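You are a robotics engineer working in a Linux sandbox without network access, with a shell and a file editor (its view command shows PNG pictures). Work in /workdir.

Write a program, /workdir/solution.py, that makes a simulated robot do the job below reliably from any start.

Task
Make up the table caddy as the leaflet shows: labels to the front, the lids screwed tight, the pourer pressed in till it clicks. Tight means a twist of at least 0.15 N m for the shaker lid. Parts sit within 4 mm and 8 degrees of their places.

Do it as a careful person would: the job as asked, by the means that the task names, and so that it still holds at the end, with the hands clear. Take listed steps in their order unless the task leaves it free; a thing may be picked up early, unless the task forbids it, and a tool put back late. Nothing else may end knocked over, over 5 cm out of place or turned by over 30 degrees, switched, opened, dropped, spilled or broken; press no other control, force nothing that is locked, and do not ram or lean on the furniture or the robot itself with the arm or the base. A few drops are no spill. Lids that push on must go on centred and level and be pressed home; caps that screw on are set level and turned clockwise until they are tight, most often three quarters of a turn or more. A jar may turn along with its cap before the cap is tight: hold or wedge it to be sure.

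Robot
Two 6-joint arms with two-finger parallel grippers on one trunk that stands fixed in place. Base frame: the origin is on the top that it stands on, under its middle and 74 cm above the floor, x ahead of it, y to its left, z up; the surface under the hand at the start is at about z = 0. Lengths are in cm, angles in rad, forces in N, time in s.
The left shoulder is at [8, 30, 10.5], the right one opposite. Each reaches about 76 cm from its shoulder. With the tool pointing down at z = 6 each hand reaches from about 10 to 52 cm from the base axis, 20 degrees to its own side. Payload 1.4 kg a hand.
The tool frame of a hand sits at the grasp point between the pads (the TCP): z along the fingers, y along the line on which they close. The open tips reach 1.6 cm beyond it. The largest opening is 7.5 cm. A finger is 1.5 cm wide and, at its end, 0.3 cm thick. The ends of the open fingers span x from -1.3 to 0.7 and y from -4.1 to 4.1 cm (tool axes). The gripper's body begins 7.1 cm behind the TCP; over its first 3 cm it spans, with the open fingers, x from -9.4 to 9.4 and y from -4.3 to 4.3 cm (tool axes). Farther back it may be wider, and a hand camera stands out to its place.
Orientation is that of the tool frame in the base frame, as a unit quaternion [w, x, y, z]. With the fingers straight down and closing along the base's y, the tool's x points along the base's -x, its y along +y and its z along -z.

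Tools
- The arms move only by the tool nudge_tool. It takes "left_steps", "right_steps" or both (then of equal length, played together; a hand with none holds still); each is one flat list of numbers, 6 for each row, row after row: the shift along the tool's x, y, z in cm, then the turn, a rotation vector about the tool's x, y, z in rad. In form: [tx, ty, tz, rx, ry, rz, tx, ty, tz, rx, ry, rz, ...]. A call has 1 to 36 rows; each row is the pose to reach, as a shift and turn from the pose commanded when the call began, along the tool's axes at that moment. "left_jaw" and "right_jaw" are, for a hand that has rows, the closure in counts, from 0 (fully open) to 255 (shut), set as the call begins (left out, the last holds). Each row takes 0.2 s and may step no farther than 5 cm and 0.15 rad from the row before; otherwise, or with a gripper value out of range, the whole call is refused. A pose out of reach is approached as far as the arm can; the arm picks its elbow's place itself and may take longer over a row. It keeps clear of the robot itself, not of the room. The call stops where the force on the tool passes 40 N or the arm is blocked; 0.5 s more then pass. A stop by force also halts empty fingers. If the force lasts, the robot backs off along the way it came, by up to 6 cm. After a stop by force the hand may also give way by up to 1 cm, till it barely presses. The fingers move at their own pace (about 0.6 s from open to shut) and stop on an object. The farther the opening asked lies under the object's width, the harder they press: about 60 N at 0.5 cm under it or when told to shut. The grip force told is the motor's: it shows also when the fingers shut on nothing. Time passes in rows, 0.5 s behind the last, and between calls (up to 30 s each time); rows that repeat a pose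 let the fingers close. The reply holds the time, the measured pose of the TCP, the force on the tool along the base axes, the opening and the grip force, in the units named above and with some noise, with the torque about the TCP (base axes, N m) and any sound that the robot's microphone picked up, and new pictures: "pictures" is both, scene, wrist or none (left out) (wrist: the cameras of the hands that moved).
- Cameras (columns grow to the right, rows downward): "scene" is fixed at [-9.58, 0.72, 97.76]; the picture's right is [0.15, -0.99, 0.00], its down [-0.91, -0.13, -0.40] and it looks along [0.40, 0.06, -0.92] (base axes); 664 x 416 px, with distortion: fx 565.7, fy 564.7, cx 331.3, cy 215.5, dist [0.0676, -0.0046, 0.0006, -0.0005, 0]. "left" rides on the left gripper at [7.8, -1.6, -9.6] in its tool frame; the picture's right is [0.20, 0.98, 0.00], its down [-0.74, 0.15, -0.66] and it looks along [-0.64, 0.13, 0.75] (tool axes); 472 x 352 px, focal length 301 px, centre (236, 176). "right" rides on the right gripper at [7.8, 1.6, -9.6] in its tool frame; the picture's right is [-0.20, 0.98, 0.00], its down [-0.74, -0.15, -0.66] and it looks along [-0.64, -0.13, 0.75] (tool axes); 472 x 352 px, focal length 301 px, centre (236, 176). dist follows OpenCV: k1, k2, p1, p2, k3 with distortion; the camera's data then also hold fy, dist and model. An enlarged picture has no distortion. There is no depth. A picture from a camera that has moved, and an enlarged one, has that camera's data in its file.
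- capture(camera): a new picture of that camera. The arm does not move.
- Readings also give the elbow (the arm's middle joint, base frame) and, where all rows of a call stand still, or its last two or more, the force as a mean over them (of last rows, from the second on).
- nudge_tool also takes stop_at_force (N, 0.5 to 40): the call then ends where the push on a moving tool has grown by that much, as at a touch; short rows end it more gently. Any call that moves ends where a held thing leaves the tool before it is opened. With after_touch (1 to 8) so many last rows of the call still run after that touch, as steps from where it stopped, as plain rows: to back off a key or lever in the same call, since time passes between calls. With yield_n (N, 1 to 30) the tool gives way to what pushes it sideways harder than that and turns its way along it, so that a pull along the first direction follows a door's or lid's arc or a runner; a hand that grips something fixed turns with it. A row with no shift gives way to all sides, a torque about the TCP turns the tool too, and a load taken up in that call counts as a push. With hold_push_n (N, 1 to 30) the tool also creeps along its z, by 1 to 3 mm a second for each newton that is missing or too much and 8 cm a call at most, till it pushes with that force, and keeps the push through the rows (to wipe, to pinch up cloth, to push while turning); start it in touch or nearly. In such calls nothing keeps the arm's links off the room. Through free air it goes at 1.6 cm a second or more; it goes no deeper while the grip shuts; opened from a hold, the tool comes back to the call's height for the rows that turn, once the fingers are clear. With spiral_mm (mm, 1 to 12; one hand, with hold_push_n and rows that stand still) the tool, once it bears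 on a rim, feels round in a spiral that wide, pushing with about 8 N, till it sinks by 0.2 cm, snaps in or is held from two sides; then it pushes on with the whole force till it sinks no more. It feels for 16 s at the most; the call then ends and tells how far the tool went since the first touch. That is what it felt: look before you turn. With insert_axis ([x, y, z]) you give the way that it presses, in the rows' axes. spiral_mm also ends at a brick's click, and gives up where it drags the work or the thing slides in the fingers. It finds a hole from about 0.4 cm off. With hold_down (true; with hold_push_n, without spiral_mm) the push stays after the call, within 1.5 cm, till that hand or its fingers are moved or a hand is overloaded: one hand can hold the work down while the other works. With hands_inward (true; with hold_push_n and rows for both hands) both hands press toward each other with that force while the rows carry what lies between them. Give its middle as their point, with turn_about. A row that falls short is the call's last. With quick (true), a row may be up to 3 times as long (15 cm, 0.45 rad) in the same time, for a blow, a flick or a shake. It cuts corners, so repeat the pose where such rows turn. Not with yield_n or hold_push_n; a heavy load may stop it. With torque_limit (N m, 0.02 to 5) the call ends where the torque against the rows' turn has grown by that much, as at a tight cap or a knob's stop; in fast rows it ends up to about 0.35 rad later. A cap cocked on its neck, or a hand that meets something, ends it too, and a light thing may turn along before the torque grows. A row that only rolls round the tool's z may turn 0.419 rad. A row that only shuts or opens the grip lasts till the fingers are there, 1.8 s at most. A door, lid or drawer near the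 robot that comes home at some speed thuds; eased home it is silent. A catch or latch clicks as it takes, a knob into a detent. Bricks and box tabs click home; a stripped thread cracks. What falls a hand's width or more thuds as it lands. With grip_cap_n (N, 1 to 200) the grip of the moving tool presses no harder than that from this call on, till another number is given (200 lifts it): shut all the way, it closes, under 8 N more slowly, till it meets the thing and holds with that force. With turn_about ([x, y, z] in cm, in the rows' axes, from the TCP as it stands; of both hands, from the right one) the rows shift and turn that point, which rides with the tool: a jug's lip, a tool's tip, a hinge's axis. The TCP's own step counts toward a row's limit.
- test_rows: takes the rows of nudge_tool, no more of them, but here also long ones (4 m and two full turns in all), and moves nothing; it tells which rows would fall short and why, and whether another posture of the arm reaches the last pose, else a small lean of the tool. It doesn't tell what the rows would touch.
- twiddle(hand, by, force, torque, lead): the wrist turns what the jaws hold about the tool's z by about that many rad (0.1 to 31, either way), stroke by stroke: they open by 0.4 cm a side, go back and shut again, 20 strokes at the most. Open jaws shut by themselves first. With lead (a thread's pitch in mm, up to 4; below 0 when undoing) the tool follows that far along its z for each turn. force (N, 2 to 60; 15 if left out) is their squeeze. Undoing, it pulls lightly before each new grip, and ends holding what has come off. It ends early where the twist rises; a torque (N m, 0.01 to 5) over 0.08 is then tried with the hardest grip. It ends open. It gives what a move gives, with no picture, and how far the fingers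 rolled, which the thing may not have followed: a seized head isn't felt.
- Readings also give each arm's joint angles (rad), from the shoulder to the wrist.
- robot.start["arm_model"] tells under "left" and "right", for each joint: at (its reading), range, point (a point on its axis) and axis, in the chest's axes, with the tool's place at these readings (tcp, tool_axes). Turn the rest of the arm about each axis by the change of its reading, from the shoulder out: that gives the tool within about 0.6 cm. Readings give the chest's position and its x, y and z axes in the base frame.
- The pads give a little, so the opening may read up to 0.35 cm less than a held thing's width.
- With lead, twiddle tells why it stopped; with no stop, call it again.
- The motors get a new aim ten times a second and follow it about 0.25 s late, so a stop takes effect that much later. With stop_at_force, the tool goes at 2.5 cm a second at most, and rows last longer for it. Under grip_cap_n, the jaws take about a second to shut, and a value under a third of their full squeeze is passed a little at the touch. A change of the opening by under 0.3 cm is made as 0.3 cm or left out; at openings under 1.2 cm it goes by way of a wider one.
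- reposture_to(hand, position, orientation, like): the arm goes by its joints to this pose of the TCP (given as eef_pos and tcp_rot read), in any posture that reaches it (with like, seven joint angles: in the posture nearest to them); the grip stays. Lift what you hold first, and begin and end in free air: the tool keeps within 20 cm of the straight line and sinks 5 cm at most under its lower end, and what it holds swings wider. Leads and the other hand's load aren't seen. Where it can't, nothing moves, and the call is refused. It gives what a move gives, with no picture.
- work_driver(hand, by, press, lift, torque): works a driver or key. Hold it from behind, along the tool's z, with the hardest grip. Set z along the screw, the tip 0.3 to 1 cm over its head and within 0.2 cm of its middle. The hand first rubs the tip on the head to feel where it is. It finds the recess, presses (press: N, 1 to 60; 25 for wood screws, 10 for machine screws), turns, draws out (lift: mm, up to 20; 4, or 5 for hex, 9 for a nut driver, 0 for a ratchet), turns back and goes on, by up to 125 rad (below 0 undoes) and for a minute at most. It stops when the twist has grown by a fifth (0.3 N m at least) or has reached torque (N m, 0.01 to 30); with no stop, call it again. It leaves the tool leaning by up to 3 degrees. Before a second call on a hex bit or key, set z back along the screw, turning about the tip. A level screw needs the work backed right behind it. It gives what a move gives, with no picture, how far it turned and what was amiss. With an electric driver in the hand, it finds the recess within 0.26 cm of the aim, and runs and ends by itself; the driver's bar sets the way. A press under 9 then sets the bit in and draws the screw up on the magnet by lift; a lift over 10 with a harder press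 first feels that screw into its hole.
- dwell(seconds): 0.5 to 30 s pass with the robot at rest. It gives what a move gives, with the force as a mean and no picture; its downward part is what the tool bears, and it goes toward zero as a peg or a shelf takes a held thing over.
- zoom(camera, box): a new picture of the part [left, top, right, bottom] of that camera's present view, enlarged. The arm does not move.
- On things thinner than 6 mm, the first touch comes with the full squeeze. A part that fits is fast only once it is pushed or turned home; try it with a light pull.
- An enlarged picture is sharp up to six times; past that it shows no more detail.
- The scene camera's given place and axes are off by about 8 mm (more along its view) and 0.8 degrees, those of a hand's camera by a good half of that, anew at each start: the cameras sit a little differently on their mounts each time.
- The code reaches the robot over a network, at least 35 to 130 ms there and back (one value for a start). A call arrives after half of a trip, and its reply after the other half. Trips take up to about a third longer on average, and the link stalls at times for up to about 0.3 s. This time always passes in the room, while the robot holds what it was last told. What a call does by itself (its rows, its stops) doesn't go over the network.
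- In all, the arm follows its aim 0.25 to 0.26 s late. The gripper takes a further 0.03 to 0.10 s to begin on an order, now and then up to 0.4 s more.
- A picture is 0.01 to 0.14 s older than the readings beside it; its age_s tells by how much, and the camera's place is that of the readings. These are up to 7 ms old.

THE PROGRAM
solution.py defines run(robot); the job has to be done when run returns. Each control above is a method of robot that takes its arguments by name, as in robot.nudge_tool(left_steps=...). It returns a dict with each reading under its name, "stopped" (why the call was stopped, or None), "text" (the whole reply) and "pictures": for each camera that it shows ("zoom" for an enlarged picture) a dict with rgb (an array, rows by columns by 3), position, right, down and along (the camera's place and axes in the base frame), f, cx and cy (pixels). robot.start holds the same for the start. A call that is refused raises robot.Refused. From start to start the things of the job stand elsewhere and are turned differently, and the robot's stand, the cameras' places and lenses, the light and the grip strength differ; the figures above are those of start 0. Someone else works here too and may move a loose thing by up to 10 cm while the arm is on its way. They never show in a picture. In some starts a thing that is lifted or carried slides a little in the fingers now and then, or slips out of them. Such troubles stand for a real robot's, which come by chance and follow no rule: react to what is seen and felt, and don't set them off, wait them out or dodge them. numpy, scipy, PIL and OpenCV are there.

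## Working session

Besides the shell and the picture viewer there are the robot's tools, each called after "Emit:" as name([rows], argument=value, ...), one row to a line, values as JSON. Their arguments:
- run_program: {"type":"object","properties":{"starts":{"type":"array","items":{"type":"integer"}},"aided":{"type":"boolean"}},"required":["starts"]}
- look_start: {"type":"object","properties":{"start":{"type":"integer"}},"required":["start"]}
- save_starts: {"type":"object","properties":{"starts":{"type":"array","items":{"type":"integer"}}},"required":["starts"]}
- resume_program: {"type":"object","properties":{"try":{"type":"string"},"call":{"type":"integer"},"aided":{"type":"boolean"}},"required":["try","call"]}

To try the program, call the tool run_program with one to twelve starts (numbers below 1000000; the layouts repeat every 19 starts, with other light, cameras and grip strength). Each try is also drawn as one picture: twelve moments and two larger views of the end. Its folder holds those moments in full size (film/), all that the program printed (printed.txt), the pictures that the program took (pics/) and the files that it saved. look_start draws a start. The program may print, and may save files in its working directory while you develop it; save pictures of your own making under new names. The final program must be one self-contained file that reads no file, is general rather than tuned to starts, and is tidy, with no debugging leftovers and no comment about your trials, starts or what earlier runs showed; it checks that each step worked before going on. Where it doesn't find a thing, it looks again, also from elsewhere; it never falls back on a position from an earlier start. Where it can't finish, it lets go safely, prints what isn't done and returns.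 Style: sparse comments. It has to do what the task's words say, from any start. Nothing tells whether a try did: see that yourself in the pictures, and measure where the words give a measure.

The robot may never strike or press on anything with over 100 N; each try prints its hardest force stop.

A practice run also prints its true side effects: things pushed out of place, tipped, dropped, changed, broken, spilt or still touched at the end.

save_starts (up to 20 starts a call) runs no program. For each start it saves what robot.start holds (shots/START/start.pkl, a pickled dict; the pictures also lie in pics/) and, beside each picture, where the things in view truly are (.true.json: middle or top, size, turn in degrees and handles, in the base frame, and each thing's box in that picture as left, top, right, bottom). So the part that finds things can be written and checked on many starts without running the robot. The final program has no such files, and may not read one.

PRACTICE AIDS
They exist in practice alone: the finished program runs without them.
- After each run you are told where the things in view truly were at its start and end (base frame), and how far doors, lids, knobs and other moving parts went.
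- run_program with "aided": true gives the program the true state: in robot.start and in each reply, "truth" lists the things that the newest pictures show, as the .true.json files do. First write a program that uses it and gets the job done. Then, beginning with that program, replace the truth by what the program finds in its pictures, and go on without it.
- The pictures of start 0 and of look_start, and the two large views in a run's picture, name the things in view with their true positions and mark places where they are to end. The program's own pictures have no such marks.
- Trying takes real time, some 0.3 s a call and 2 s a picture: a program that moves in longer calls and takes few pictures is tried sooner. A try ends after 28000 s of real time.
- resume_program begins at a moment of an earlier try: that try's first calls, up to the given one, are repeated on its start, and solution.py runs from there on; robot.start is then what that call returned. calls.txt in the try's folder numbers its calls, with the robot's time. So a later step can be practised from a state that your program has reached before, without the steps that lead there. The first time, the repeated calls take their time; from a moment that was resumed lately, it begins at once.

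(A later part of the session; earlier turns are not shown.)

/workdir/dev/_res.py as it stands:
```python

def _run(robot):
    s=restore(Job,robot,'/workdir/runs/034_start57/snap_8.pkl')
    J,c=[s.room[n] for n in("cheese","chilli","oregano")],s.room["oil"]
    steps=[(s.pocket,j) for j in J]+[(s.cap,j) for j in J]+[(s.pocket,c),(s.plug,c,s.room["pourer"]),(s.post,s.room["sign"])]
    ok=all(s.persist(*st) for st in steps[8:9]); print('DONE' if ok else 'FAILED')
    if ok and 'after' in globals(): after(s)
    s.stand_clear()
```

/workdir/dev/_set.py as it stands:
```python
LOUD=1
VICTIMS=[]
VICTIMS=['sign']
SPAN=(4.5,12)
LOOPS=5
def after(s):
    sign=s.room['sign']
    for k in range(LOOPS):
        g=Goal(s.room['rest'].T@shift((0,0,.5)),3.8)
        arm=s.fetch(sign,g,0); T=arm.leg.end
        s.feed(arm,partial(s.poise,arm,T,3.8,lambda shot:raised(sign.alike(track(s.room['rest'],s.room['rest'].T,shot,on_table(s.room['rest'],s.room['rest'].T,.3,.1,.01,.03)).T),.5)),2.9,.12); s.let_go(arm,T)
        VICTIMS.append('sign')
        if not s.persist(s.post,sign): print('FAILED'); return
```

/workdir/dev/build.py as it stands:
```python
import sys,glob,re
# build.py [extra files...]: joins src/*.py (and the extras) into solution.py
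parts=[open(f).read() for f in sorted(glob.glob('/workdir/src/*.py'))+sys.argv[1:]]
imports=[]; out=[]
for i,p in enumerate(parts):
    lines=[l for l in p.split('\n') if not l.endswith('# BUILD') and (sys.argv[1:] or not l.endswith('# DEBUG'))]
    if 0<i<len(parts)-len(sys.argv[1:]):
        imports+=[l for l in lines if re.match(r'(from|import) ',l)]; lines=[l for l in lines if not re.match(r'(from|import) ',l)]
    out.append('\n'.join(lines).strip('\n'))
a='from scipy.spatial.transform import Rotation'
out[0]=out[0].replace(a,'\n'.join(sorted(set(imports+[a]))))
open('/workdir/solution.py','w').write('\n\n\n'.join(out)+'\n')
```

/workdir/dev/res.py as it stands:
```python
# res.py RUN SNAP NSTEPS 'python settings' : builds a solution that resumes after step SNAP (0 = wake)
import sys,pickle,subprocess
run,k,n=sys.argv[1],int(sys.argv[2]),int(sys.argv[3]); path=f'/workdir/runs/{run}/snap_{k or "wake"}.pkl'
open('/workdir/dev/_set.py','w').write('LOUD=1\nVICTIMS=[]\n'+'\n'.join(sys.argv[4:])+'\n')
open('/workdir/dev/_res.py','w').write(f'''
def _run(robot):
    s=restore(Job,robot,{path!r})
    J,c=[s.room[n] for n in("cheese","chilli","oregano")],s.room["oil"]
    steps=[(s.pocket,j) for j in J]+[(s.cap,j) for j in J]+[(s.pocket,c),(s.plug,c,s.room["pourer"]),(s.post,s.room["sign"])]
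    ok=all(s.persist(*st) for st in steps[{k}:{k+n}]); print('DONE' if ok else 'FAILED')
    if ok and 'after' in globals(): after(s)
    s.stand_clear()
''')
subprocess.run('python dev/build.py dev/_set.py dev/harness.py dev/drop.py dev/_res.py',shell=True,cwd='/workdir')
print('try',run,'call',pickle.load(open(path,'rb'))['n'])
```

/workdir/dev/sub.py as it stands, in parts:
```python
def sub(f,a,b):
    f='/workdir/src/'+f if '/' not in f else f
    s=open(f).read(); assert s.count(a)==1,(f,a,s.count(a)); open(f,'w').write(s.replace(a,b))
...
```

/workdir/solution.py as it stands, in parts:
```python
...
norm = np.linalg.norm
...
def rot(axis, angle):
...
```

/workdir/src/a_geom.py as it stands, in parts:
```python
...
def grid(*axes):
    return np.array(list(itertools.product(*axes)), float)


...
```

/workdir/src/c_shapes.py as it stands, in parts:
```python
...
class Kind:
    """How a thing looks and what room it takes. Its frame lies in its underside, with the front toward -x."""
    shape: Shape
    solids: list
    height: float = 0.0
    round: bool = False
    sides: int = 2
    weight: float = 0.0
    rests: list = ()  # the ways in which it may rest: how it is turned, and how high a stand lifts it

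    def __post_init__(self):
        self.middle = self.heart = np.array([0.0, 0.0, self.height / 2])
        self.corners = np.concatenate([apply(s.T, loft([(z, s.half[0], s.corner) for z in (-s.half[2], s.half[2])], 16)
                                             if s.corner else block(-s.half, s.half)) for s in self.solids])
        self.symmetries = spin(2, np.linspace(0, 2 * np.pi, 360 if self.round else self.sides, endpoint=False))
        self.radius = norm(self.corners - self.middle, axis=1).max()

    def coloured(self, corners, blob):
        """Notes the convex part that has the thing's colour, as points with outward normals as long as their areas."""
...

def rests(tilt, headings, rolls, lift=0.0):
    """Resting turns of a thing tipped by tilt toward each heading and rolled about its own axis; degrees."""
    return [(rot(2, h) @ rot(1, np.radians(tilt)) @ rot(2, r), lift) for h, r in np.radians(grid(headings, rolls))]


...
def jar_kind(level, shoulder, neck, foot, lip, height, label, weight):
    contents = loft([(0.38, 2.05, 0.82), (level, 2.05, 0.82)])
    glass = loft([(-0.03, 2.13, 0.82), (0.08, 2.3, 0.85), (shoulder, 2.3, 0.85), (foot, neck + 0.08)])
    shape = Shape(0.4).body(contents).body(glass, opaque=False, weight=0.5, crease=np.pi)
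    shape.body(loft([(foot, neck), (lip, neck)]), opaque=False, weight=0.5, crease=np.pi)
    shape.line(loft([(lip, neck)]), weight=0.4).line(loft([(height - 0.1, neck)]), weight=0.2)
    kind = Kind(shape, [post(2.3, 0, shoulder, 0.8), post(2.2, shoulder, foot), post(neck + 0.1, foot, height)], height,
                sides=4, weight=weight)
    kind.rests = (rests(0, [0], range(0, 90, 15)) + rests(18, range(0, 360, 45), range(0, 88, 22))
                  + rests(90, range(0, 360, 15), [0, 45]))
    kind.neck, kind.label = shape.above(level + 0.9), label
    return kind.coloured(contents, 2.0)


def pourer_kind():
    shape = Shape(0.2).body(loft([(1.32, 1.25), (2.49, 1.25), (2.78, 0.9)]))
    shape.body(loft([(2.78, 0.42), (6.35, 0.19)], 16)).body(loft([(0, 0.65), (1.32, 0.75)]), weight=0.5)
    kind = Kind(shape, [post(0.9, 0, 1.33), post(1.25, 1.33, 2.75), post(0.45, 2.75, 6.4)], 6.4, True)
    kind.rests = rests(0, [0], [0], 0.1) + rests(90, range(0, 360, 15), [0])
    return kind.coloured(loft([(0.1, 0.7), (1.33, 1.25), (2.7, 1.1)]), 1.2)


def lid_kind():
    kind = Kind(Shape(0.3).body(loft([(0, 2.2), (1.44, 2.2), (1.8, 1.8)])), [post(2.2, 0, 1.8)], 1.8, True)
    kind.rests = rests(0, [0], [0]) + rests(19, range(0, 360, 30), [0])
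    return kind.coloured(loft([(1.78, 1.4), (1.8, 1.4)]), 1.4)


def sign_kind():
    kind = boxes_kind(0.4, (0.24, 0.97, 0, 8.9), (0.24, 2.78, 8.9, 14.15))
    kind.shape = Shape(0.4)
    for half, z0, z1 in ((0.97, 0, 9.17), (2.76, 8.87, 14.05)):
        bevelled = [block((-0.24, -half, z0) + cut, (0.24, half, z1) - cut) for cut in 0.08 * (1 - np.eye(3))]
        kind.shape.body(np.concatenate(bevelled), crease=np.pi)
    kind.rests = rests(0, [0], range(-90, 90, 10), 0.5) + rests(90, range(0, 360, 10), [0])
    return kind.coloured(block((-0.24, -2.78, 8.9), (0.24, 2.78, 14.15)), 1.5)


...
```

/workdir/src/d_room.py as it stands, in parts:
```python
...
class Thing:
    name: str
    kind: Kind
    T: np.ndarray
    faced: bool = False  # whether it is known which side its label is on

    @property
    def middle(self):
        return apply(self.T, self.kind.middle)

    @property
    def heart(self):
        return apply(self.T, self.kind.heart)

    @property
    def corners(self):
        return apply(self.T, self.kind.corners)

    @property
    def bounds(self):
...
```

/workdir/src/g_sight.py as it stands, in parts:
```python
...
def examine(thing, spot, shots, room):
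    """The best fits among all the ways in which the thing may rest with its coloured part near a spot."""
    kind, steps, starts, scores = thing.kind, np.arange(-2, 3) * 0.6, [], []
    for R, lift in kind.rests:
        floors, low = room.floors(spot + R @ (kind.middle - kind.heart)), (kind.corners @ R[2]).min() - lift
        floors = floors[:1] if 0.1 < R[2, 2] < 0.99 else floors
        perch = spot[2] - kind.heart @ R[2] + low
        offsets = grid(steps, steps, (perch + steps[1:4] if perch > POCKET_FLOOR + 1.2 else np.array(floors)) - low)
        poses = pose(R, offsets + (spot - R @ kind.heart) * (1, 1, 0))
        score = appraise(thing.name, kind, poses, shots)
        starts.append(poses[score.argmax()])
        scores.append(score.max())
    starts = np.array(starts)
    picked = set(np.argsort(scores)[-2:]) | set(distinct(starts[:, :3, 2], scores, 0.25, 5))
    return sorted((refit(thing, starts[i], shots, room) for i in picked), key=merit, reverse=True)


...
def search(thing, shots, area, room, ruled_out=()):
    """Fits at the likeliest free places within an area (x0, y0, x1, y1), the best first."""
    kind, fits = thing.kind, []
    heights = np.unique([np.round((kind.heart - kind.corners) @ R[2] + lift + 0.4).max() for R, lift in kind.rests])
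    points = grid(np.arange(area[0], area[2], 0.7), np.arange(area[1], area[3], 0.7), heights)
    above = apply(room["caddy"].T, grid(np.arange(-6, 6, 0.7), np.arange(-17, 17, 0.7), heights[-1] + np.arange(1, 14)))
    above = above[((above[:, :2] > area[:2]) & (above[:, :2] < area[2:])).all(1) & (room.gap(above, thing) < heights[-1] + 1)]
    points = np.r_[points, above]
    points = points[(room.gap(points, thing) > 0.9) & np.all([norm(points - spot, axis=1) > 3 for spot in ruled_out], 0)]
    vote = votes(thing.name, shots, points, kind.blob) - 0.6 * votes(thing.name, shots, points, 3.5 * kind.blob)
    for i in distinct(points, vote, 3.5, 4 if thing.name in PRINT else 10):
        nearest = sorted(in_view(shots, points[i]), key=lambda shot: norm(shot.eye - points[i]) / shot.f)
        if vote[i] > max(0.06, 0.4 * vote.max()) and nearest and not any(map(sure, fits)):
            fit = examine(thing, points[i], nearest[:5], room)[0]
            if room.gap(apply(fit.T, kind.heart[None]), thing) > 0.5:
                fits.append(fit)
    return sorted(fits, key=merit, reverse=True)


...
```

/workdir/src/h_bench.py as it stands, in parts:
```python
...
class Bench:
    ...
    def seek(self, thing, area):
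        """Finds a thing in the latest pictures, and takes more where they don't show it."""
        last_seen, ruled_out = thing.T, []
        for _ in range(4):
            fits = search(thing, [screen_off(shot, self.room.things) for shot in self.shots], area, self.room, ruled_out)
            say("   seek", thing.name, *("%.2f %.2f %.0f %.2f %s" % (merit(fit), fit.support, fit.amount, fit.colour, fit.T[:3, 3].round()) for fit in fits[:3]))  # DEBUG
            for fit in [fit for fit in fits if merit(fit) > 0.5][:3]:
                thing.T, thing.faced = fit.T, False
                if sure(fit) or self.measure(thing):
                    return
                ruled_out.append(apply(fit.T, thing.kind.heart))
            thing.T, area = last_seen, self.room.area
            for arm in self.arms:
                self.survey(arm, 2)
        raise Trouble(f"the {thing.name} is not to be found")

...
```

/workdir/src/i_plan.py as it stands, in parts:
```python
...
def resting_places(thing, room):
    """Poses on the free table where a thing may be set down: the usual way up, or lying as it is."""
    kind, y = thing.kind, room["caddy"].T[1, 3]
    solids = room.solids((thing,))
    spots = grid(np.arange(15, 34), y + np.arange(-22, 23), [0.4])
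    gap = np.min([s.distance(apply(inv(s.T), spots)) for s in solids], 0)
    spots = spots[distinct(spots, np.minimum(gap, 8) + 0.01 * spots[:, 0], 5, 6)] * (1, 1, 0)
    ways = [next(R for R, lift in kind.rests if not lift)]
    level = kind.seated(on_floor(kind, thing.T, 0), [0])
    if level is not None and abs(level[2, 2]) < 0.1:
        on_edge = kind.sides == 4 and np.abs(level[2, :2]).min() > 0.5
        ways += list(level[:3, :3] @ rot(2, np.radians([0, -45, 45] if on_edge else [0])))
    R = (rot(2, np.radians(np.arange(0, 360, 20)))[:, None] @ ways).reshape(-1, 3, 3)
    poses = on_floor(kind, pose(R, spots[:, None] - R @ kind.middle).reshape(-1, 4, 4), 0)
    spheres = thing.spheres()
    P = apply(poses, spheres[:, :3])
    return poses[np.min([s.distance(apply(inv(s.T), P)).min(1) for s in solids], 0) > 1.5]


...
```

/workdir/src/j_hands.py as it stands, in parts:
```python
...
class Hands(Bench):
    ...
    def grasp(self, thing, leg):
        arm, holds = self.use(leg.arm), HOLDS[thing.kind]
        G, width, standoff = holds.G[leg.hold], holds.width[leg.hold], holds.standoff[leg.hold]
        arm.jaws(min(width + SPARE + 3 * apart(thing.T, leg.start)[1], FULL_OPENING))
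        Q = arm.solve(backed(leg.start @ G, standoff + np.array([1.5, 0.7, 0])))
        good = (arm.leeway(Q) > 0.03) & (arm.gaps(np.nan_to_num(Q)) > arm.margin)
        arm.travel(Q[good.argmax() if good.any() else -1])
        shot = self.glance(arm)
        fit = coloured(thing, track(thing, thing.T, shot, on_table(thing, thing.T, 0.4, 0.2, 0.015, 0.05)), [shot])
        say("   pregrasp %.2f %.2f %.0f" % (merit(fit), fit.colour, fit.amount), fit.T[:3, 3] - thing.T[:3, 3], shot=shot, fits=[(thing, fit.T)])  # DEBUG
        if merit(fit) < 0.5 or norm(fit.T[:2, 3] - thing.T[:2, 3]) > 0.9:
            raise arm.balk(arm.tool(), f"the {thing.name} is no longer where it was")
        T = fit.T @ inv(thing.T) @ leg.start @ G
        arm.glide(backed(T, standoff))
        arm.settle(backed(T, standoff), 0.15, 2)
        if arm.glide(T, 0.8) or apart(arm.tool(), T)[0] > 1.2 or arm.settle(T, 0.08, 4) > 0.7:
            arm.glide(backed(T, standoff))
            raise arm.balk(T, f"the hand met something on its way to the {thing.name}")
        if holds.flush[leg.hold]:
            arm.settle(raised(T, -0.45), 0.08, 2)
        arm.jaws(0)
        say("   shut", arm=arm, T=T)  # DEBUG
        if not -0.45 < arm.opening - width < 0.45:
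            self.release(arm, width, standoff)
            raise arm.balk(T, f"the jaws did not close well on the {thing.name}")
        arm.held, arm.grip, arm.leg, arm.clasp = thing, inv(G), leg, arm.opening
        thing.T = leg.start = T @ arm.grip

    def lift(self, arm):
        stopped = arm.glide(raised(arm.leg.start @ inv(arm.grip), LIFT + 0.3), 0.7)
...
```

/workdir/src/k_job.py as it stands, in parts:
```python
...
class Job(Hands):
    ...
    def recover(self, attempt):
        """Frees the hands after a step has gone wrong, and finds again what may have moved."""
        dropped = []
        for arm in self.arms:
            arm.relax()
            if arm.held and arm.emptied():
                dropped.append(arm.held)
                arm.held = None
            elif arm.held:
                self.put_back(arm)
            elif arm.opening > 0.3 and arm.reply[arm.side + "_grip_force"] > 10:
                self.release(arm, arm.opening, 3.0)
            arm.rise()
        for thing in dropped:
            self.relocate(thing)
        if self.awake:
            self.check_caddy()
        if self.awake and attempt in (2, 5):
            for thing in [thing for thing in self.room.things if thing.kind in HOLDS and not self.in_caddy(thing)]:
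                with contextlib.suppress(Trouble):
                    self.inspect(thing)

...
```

```bash
cd /workdir && export OMP_NUM_THREADS=1 && grep -n "rests" src/*.py | cut -c1-170 && python - <<'E'
import sys; sys.path.insert(0,'dev')
from sub import *
sub('src/i_plan.py','np.arange(15, 34)','np.arange(18, 34)')
sub('src/c_shapes.py','''    rests: list = ()  # the ways in which it may rest: how it is turned, and how high a stand lifts it
''','''    rests: list = ()  # the ways in which it may rest: how it is turned, and how high a stand lifts it
    tumbles: list = ()  # further ways after a fall, propped on other things
''')
sub('src/c_shapes.py','''        self.radius = norm(self.corners - self.middle, axis=1).max()
''','')
sub('src/c_shapes.py','''def rests(tilt, headings, rolls, lift=0.0):
    """Resting turns of a thing tipped by tilt toward each heading and rolled about its own axis; degrees."""
    return [(rot(2, h) @ rot(1, np.radians(tilt)) @ rot(2, r), lift) for h, r in np.radians(grid(headings, rolls))]
''','''def rests(tilts, headings, rolls=(0,), lift=0.0):
    """Resting turns of a thing tipped toward each heading and rolled about its own axis; degrees."""
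    return [(rot(2, h) @ rot(1, t) @ rot(2, r), lift) for t, h, r in np.radians(grid(tilts, headings, rolls))]
''')
sub('src/c_shapes.py','''    kind.rests = (rests(0, [0], range(0, 90, 15)) + rests(18, range(0, 360, 45), range(0, 88, 22))
                  + rests(90, range(0, 360, 15), [0, 45]))
''','''    kind.rests = (rests([0], [0], range(0, 90, 15)) + rests([18], range(0, 360, 45), range(0, 88, 22))
                  + rests([90], range(0, 360, 15), [0, 45]))
    kind.tumbles = rests([36, 54, 72, 108], range(0, 360, 20), [0, 30, 60])
''')
sub('src/c_shapes.py','''    kind.rests = rests(0, [0], [0], 0.1) + rests(90, range(0, 360, 15), [0])
''','''    kind.rests = rests([0], [0], lift=0.1) + rests([90], range(0, 360, 15))
    kind.tumbles = rests([25, 48, 70, 112, 135, 158], range(0, 360, 20))
''')
sub('src/c_shapes.py','''    kind.rests = rests(0, [0], [0]) + rests(19, range(0, 360, 30), [0])
''','''    kind.rests = rests([0], [0]) + rests([19], range(0, 360, 30))
    kind.tumbles = rests([42, 66, 90], range(0, 360, 20))
''')
sub('src/c_shapes.py','''    kind.rests = rests(0, [0], range(-90, 90, 10), 0.5) + rests(90, range(0, 360, 10), [0])
''','''    kind.rests = rests([0], [0], range(-90, 90, 10), 0.5) + rests([90], range(0, 360, 10))
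    kind.tumbles = rests([20, 38, 56, 73, 107], range(0, 360, 10))
''')
sub('src/d_room.py','''label is on

''','''label is on
    fallen: bool = False

    @property
    def rests(self):
        return self.kind.rests + self.kind.tumbles * self.fallen

''')
sub('src/g_sight.py','''    for R, lift in kind.rests:
        floors, low''','''    for R, lift in thing.rests:
        floors, low''')
sub('src/g_sight.py','.max() for R, lift in kind.rests])','.max() for R, lift in thing.rests])')
sub('src/h_bench.py','thing.T, area = last_seen, self.room.area','thing.T, thing.fallen, area = last_seen, True, self.room.area')
sub('src/j_hands.py','''        thing.T = leg.start = T @ arm.grip
''','''        thing.T = leg.start = T @ arm.grip
        thing.fallen = False
''')
sub('src/k_job.py','''                dropped.append(arm.held)
                arm.held = None
''','''                dropped.append(arm.held)
                arm.held.fallen, arm.held = True, None
''')
E
grep -n "radius\|\.rays\|wrap(" src/*.py dev/harness.py | cut -c1-140
```

```text
src/c_shapes.py:43:    rests: list = ()  # the ways in which it may rest: how it is turned, and how high a stand lifts it
src/c_shapes.py:63:        """The like pose in which it rests level on one of the floors, if that is near."""
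src/c_shapes.py:65:        for R, lift in self.rests:
src/c_shapes.py:76:def rests(tilt, headings, rolls, lift=0.0):
src/c_shapes.py:114:    kind.rests = (rests(0, [0], range(0, 90, 15)) + rests(18, range(0, 360, 45), range(0, 88, 22))
src/c_shapes.py:115:                  + rests(90, range(0, 360, 15), [0, 45]))
src/c_shapes.py:124:    kind.rests = rests(0, [0], [0], 0.1) + rests(90, range(0, 360, 15), [0])
src/c_shapes.py:130:    kind.rests = rests(0, [0], [0]) + rests(19, range(0, 360, 30), [0])
src/c_shapes.py:140:    kind.rests = rests(0, [0], range(-90, 90, 10), 0.5) + rests(90, range(0, 360, 10), [0])
src/e_arm.py:281:        rests = np.array([[turn * self.sign, -0.55, 0.05, -0.25, 0.0, 0.0] for turn in (0.9, 0.6, 0.3, 0.0)])
src/e_arm.py:282:        if np.abs(self.q - rests).max(1).min() > 0.05:
src/e_arm.py:283:            self.travel(rests[np.argmax(self.gaps(rests) > 2.5)])
src/g_sight.py:165:    for R, lift in kind.rests:
src/g_sight.py:201:    heights = np.unique([np.round((kind.heart - kind.corners) @ R[2] + lift + 0.4).max() for R, lift in kind.rests])
src/i_plan.py:101:    ways = [next(R for R, lift in kind.rests if not lift)]
src/a_geom.py:96:def wrap(angle, period=2 * np.pi):
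src/a_geom.py:154:    """Spheres (x, y, z, radius) that fill the fingers, the gripper's body and the camera, in the tool frame."""
src/b_vision.py:8:    """Corners of a body with rounded-square sections, each given as (height, half width[, corner radius])."""
dev/harness.py:24:    yaw=np.degrees(wrap(np.arctan2(th.T[1,0],th.T[0,0])-np.radians(t['yaw']+90),2*np.pi if th.faced else np.pi/2)) if t['t
```

```bash
cd /workdir; printf "LOUD=0\nVICTIMS=['cheese','chilli','oregano','oil','lid','lid','lid','pourer','sign']\nRATE=0.6\nSPAN=(6,14)\n" > dev/_set.py && python dev/build.py dev/_set.py dev/harness.py dev/drop.py && python -c "import solution"
```

```text
(no output)
```

Emit:
run_program(starts=[63,64,65,66], aided=true)

```text
start 63: the program ran to its end; ended at 2740 s after 1035 calls; force stops 0; side effects: none; picture: runs/037_start63/film.png
truly, at the start (base frame, cm): cheese shaker middle [42.7, 20.1, 4.9], turned -135.0 degrees; chilli shaker middle [32.4, 24.4, 4.9], turned 120.0 degrees; oregano shaker middle [50.9, -28.1, 2.3], turned 12.0 degrees; oil cruet middle [42.3, -46.7, 2.3], turned -159.0 degrees; table number sign middle [30.5, -29.4, 8.4], turned -86.0 degrees; shaker lid middle [25.7, 21.8, 1.7], turned -90.0 degrees; shaker lid middle [27.2, 33.8, 1.7], turned -75.0 degrees; shaker lid middle [22.9, -25.4, 1.7], turned -86.0 degrees; oil pourer middle [24.1, -34.4, 4.1], turned -86.0 degrees; sign rest middle [30.7, -29.4, 2.6], turned -86.0 degrees; white parts board middle [31.7, 26.0, 0.4], turned -90.0 degrees; grey parts board middle [31.2, -29.3, 1.1], turned -86.0 degrees; table caddy middle [32.7, -2.0, 2.5], turned -90.0 degrees; napkin middle [31.2, -57.1, 1.6], its own corners [[35.2, -60.3, 0.1], [30.0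, -66.2, 1.7], [20.8, -54.1, 0.1], [41.0, -44.4, 0.0]], 34% lying open; caddy leaflet middle [58.2, -2.0, 13.3], turned -90.0 degrees
truly, at the end (base frame, cm): cheese shaker middle [31.5, 9.6, 5.1], turned -90.0 degrees; chilli shaker middle [31.4, 1.9, 5.1], turned -90.0 degrees; oregano shaker middle [31.4, -5.9, 5.1], turned -90.0 degrees; oil cruet middle [42.3, -46.7, 2.3], turned -159.0 degrees; shaker lid middle [25.4, 6.3, 0.9], turned -19.0 degrees; shaker lid middle [27.2, 33.8, 1.7], turned -75.0 degrees; napkin middle [31.2, -57.1, 1.6], its own corners [[35.2, -60.3, 0.1], [30.0, -66.2, 1.7], [20.8, -54.1, 0.1], [41.0, -44.4, 0.0]], 34% lying open; grey parts board middle [31.2, -29.3, 1.1], turned -86.0 degrees; white parts board middle [31.7, 26.0, 0.4], turned -90.0 degrees
setback: the left arm was stopped on its way: injected
setback: the right arm was stopped on its way: injected
setback: the left arm was stopped on its way: out of reach
setback: the left arm was stopped on its way: injected
setback: the left arm was stopped on its way: injected
setback: the lid does not take
setback: the lid is no longer where it was
setback: the lid does not take
setback: the lid does not take
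setback: the lid is no longer where it was
setback: the lid is no longer where it was
not done: lid tight on the cheese shaker; lid tight on the chilli shaker; lid tight on the oregano shaker; cruet in its pocket; pourer pressed in; sign in its slot
calls 1036 cpu 442 MB 546

start 64: the program ran to its end; ended at 1723 s after 618 calls; force stops 0; side effects: none; picture: runs/037_start64/film.png
truly, at the start (base frame, cm): cheese shaker middle [38.0, 21.1, 4.9], turned 85.0 degrees; chilli shaker middle [48.2, 33.2, 4.9], turned -173.0 degrees; oregano shaker middle [44.8, -22.6, 4.9], turned -175.0 degrees; oil cruet middle [57.9, -42.3, 2.3], turned -22.0 degrees; table number sign middle [36.6, -30.8, 8.4], turned -93.0 degrees; shaker lid middle [29.9, 21.4, 1.7], turned -94.0 degrees; shaker lid middle [30.4, 29.8, 1.7], turned -94.0 degrees; shaker lid middle [29.4, -25.9, 1.7], turned -93.0 degrees; oil pourer middle [29.4, -35.0, 4.1], turned -93.0 degrees; sign rest middle [36.6, -30.8, 2.6], turned -93.0 degrees; grey parts board middle [37.1, -30.8, 1.1], turned -93.0 degrees; white parts board middle [36.1, 25.2, 0.4], turned -94.0 degrees; napkin middle [36.2, -57.1, 1.6], its own corners [[40.2, -60.3, 0.1], [35.0, -66.2, 1.6], [25.8, -54.1, 0.1], [46.0, -44.5, 0.1]], 34% lying open; table caddy middle [37.7, -2.0, 2.5], turned -90.0 degrees; caddy leaflet middle [63.0, 2.5, 13.3], turned -90.0 degrees
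truly, at the end (base frame, cm): cheese shaker middle [36.2, 9.6, 5.1], turned -91.0 degrees; chilli shaker middle [36.2, 2.0, 5.1], turned -90.0 degrees; oregano shaker middle [36.2, -6.0, 5.1], turned -91.0 degrees; oil cruet middle [52.7, -35.3, 2.7], turned -3.0 degrees; table number sign middle [36.6, -30.8, 8.4], turned -93.0 degrees; shaker lid middle [36.2, 9.6, 8.9], turned 26.0 degrees; shaker lid middle [36.2, 2.0, 8.9], turned -22.0 degrees; shaker lid middle [36.2, -6.0, 8.9], turned -1.0 degrees; napkin middle [36.2, -57.1, 1.6], its own corners [[40.2, -60.3, 0.1], [35.0, -66.2, 1.6], [25.8, -54.1, 0.1], [46.0, -44.5, 0.1]], 34% lying open; sign rest middle [36.6, -30.8, 2.6], turned -93.0 degrees; grey parts board middle [37.1, -30.8, 1.1], turned -93.0 degrees; white parts board middle [36.1, 25.2, 0.4], turned -94.0 degrees
setback: the left arm was stopped on its way: injected
setback: the right arm was stopped on its way: injected
setback: no arm can bring the oil to its place
setback: no arm can bring the oil to its place
setback: no arm can bring the oil to its place
setback: no arm can bring the oil to its place
setback: no arm can bring the oil to its place
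setback: no arm can bring the oil to its place
setback: no arm can bring the oil to its place
not done: cruet in its pocket; pourer pressed in; sign in its slot
calls 619 cpu 420 MB 653

start 65: the program ran to its end; ended at 2246 s after 851 calls; force stops 0; side effects: none; picture: runs/037_start65/film.png
truly, at the start (base frame, cm): cheese shaker middle [40.9, 29.7, 4.9], turned -36.0 degrees; chilli shaker middle [41.6, 41.7, 4.9], turned 47.0 degrees; oregano shaker middle [38.7, -12.3, 4.9], turned -107.0 degrees; oil cruet middle [41.4, -26.8, 7.1], turned 155.0 degrees; table number sign middle [31.8, -19.4, 8.4], turned -90.0 degrees; shaker lid middle [32.3, 32.0, 1.7], turned 134.0 degrees; shaker lid middle [30.7, 40.2, 1.7], turned -90.0 degrees; shaker lid middle [25.0, -13.8, 1.7], turned -77.0 degrees; oil pourer middle [24.8, -23.9, 4.1], turned -90.0 degrees; white parts board middle [36.7, 36.0, 0.4], turned -90.0 degrees; sign rest middle [31.8, -19.4, 2.6], turned -90.0 degrees; grey parts board middle [32.3, -19.4, 1.1], turned -90.0 degrees; napkin middle [36.2, -47.1, 1.6], its own corners [[40.2, -50.3, 0.1], [35.0, -56.2, 1.6], [25.8, -44.1, 0.1], [46.0, -34.5, 0.1]], 34% lying open; table caddy middle [37.7, 8.0, 2.5], turned -90.0 degrees; caddy leaflet middle [57.1, 1.6, 13.3], turned -90.0 degrees
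truly, at the end (base frame, cm): cheese shaker middle [36.2, 19.6, 5.1], turned -90.0 degrees; chilli shaker middle [36.4, 11.9, 5.1], turned -90.0 degrees; oregano shaker middle [36.4, 4.0, 5.1], turned -90.0 degrees; oil cruet middle [41.4, -26.8, 7.1], turned 155.0 degrees; table number sign middle [31.8, -19.4, 8.4], turned -90.0 degrees; shaker lid middle [36.2, 19.6, 8.9], turned -163.0 degrees; shaker lid middle [30.7, 40.2, 1.7], turned -90.0 degrees; shaker lid middle [29.7, 9.8, 0.9], turned -80.0 degrees; oil pourer middle [24.8, -23.9, 4.1], turned -90.0 degrees; napkin middle [36.2, -47.1, 1.6], its own corners [[40.2, -50.3, 0.1], [35.0, -56.2, 1.6], [25.8, -44.1, 0.1], [46.0, -34.5, 0.1]], 34% lying open; white parts board middle [36.7, 36.0, 0.4], turned -90.0 degrees; sign rest middle [31.8, -19.4, 2.6], turned -90.0 degrees; grey parts board middle [32.3, -19.4, 1.1], turned -90.0 degrees
setback: the left arm was stopped on its way: injected
setback: the left arm was stopped on its way: injected
setback: the lid is not to be found
setback: the lid is not to be found
setback: the lid does not take
setback: the lid is no longer where it was
setback: the lid is no longer where it was
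setback: the lid is no longer where it was
setback: the lid is no longer where it was
not done: lid tight on the chilli shaker; lid tight on the oregano shaker; cruet in its pocket; pourer pressed in; sign in its slot
calls 852 cpu 421 MB 589

start 66: the program ran to its end; ended at 1652 s after 489 calls; force stops 0; side effects: none; picture: runs/037_start66/film.png
truly, at the start (base frame, cm): cheese shaker middle [40.8, 27.6, 4.9], turned -71.0 degrees; chilli shaker middle [55.7, 39.5, 2.3], turned 67.0 degrees; oregano shaker middle [46.4, -15.8, 4.9], turned -94.0 degrees; oil cruet middle [37.8, -12.4, 7.1], turned -149.0 degrees; table number sign middle [36.2, -20.0, 8.4], turned -90.0 degrees; shaker lid middle [31.3, 29.1, 1.7], turned -104.0 degrees; shaker lid middle [30.0, 43.2, 1.7], turned 47.0 degrees; shaker lid middle [28.0, -13.4, 1.7], turned 52.0 degrees; oil pourer middle [29.2, -24.5, 4.1], turned -90.0 degrees; white parts board middle [36.7, 36.0, 0.4], turned -90.0 degrees; sign rest middle [36.2, -20.0, 2.6], turned -90.0 degrees; grey parts board middle [36.7, -20.0, 1.1], turned -90.0 degrees; napkin middle [36.2, -47.1, 1.6], its own corners [[40.2, -50.3, 0.1], [35.0, -56.2, 1.6], [25.8, -44.1, 0.1], [46.0, -34.5, 0.1]], 34% lying open; table caddy middle [37.7, 8.0, 2.5], turned -90.0 degrees; caddy leaflet middle [62.5, 8.4, 13.3], turned -91.0 degrees
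truly, at the end (base frame, cm): cheese shaker middle [36.3, 19.6, 5.1], turned -90.0 degrees; chilli shaker middle [36.4, 11.8, 5.1], turned -90.0 degrees; oregano shaker middle [45.4, -4.5, 2.3], turned 87.0 degrees; oil cruet middle [37.8, -12.4, 7.1], turned -149.0 degrees; table number sign middle [36.2, -20.0, 8.4], turned -90.0 degrees; napkin middle [36.2, -47.1, 1.6], its own corners [[40.2, -50.3, 0.1], [35.0, -56.2, 1.6], [25.8, -44.1, 0.1], [46.0, -34.5, 0.1]], 34% lying open; white parts board middle [36.7, 36.0, 0.4], turned -90.0 degrees; sign rest middle [36.2, -20.0, 2.6], turned -90.0 degrees; grey parts board middle [36.7, -20.0, 1.1], turned -90.0 degrees
setback: the right arm was stopped on its way: injected
setback: the right arm was stopped on its way: injected
setback: no arm can bring the oregano to its place
setback: no arm can bring the oregano to its place
setback: no arm can bring the oregano to its place
setback: no arm can bring the oregano to its place
setback: no arm can bring the oregano to its place
setback: no arm can bring the oregano to its place
setback: no arm can bring the oregano to its place
not done: oregano shaker in its pocket; lid tight on the cheese shaker; lid tight on the chilli shaker; lid tight on the oregano shaker; cruet in its pocket; pourer pressed in; sign in its slot
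calls 490 cpu 708 MB 586
```

```bash
cd /workdir && wc -l src/*.py && ls runs | tail -20
```

```text
   165 src/a_geom.py
   282 src/b_vision.py
   182 src/c_shapes.py
   116 src/d_room.py
   344 src/e_arm.py
    66 src/f_calib.py
   247 src/g_sight.py
   229 src/h_bench.py
   160 src/i_plan.py
   173 src/j_hands.py
   319 src/k_job.py
  2283 total
031_start51
032_start49
032_start52
032_start53
032_start54
032_start55
032_start56
033_start2
034_start57
034_start58
034_start59
034_start60
034_start61
034_start62
035_start57
036_start57
037_start63
037_start64
037_start65
037_start66
```

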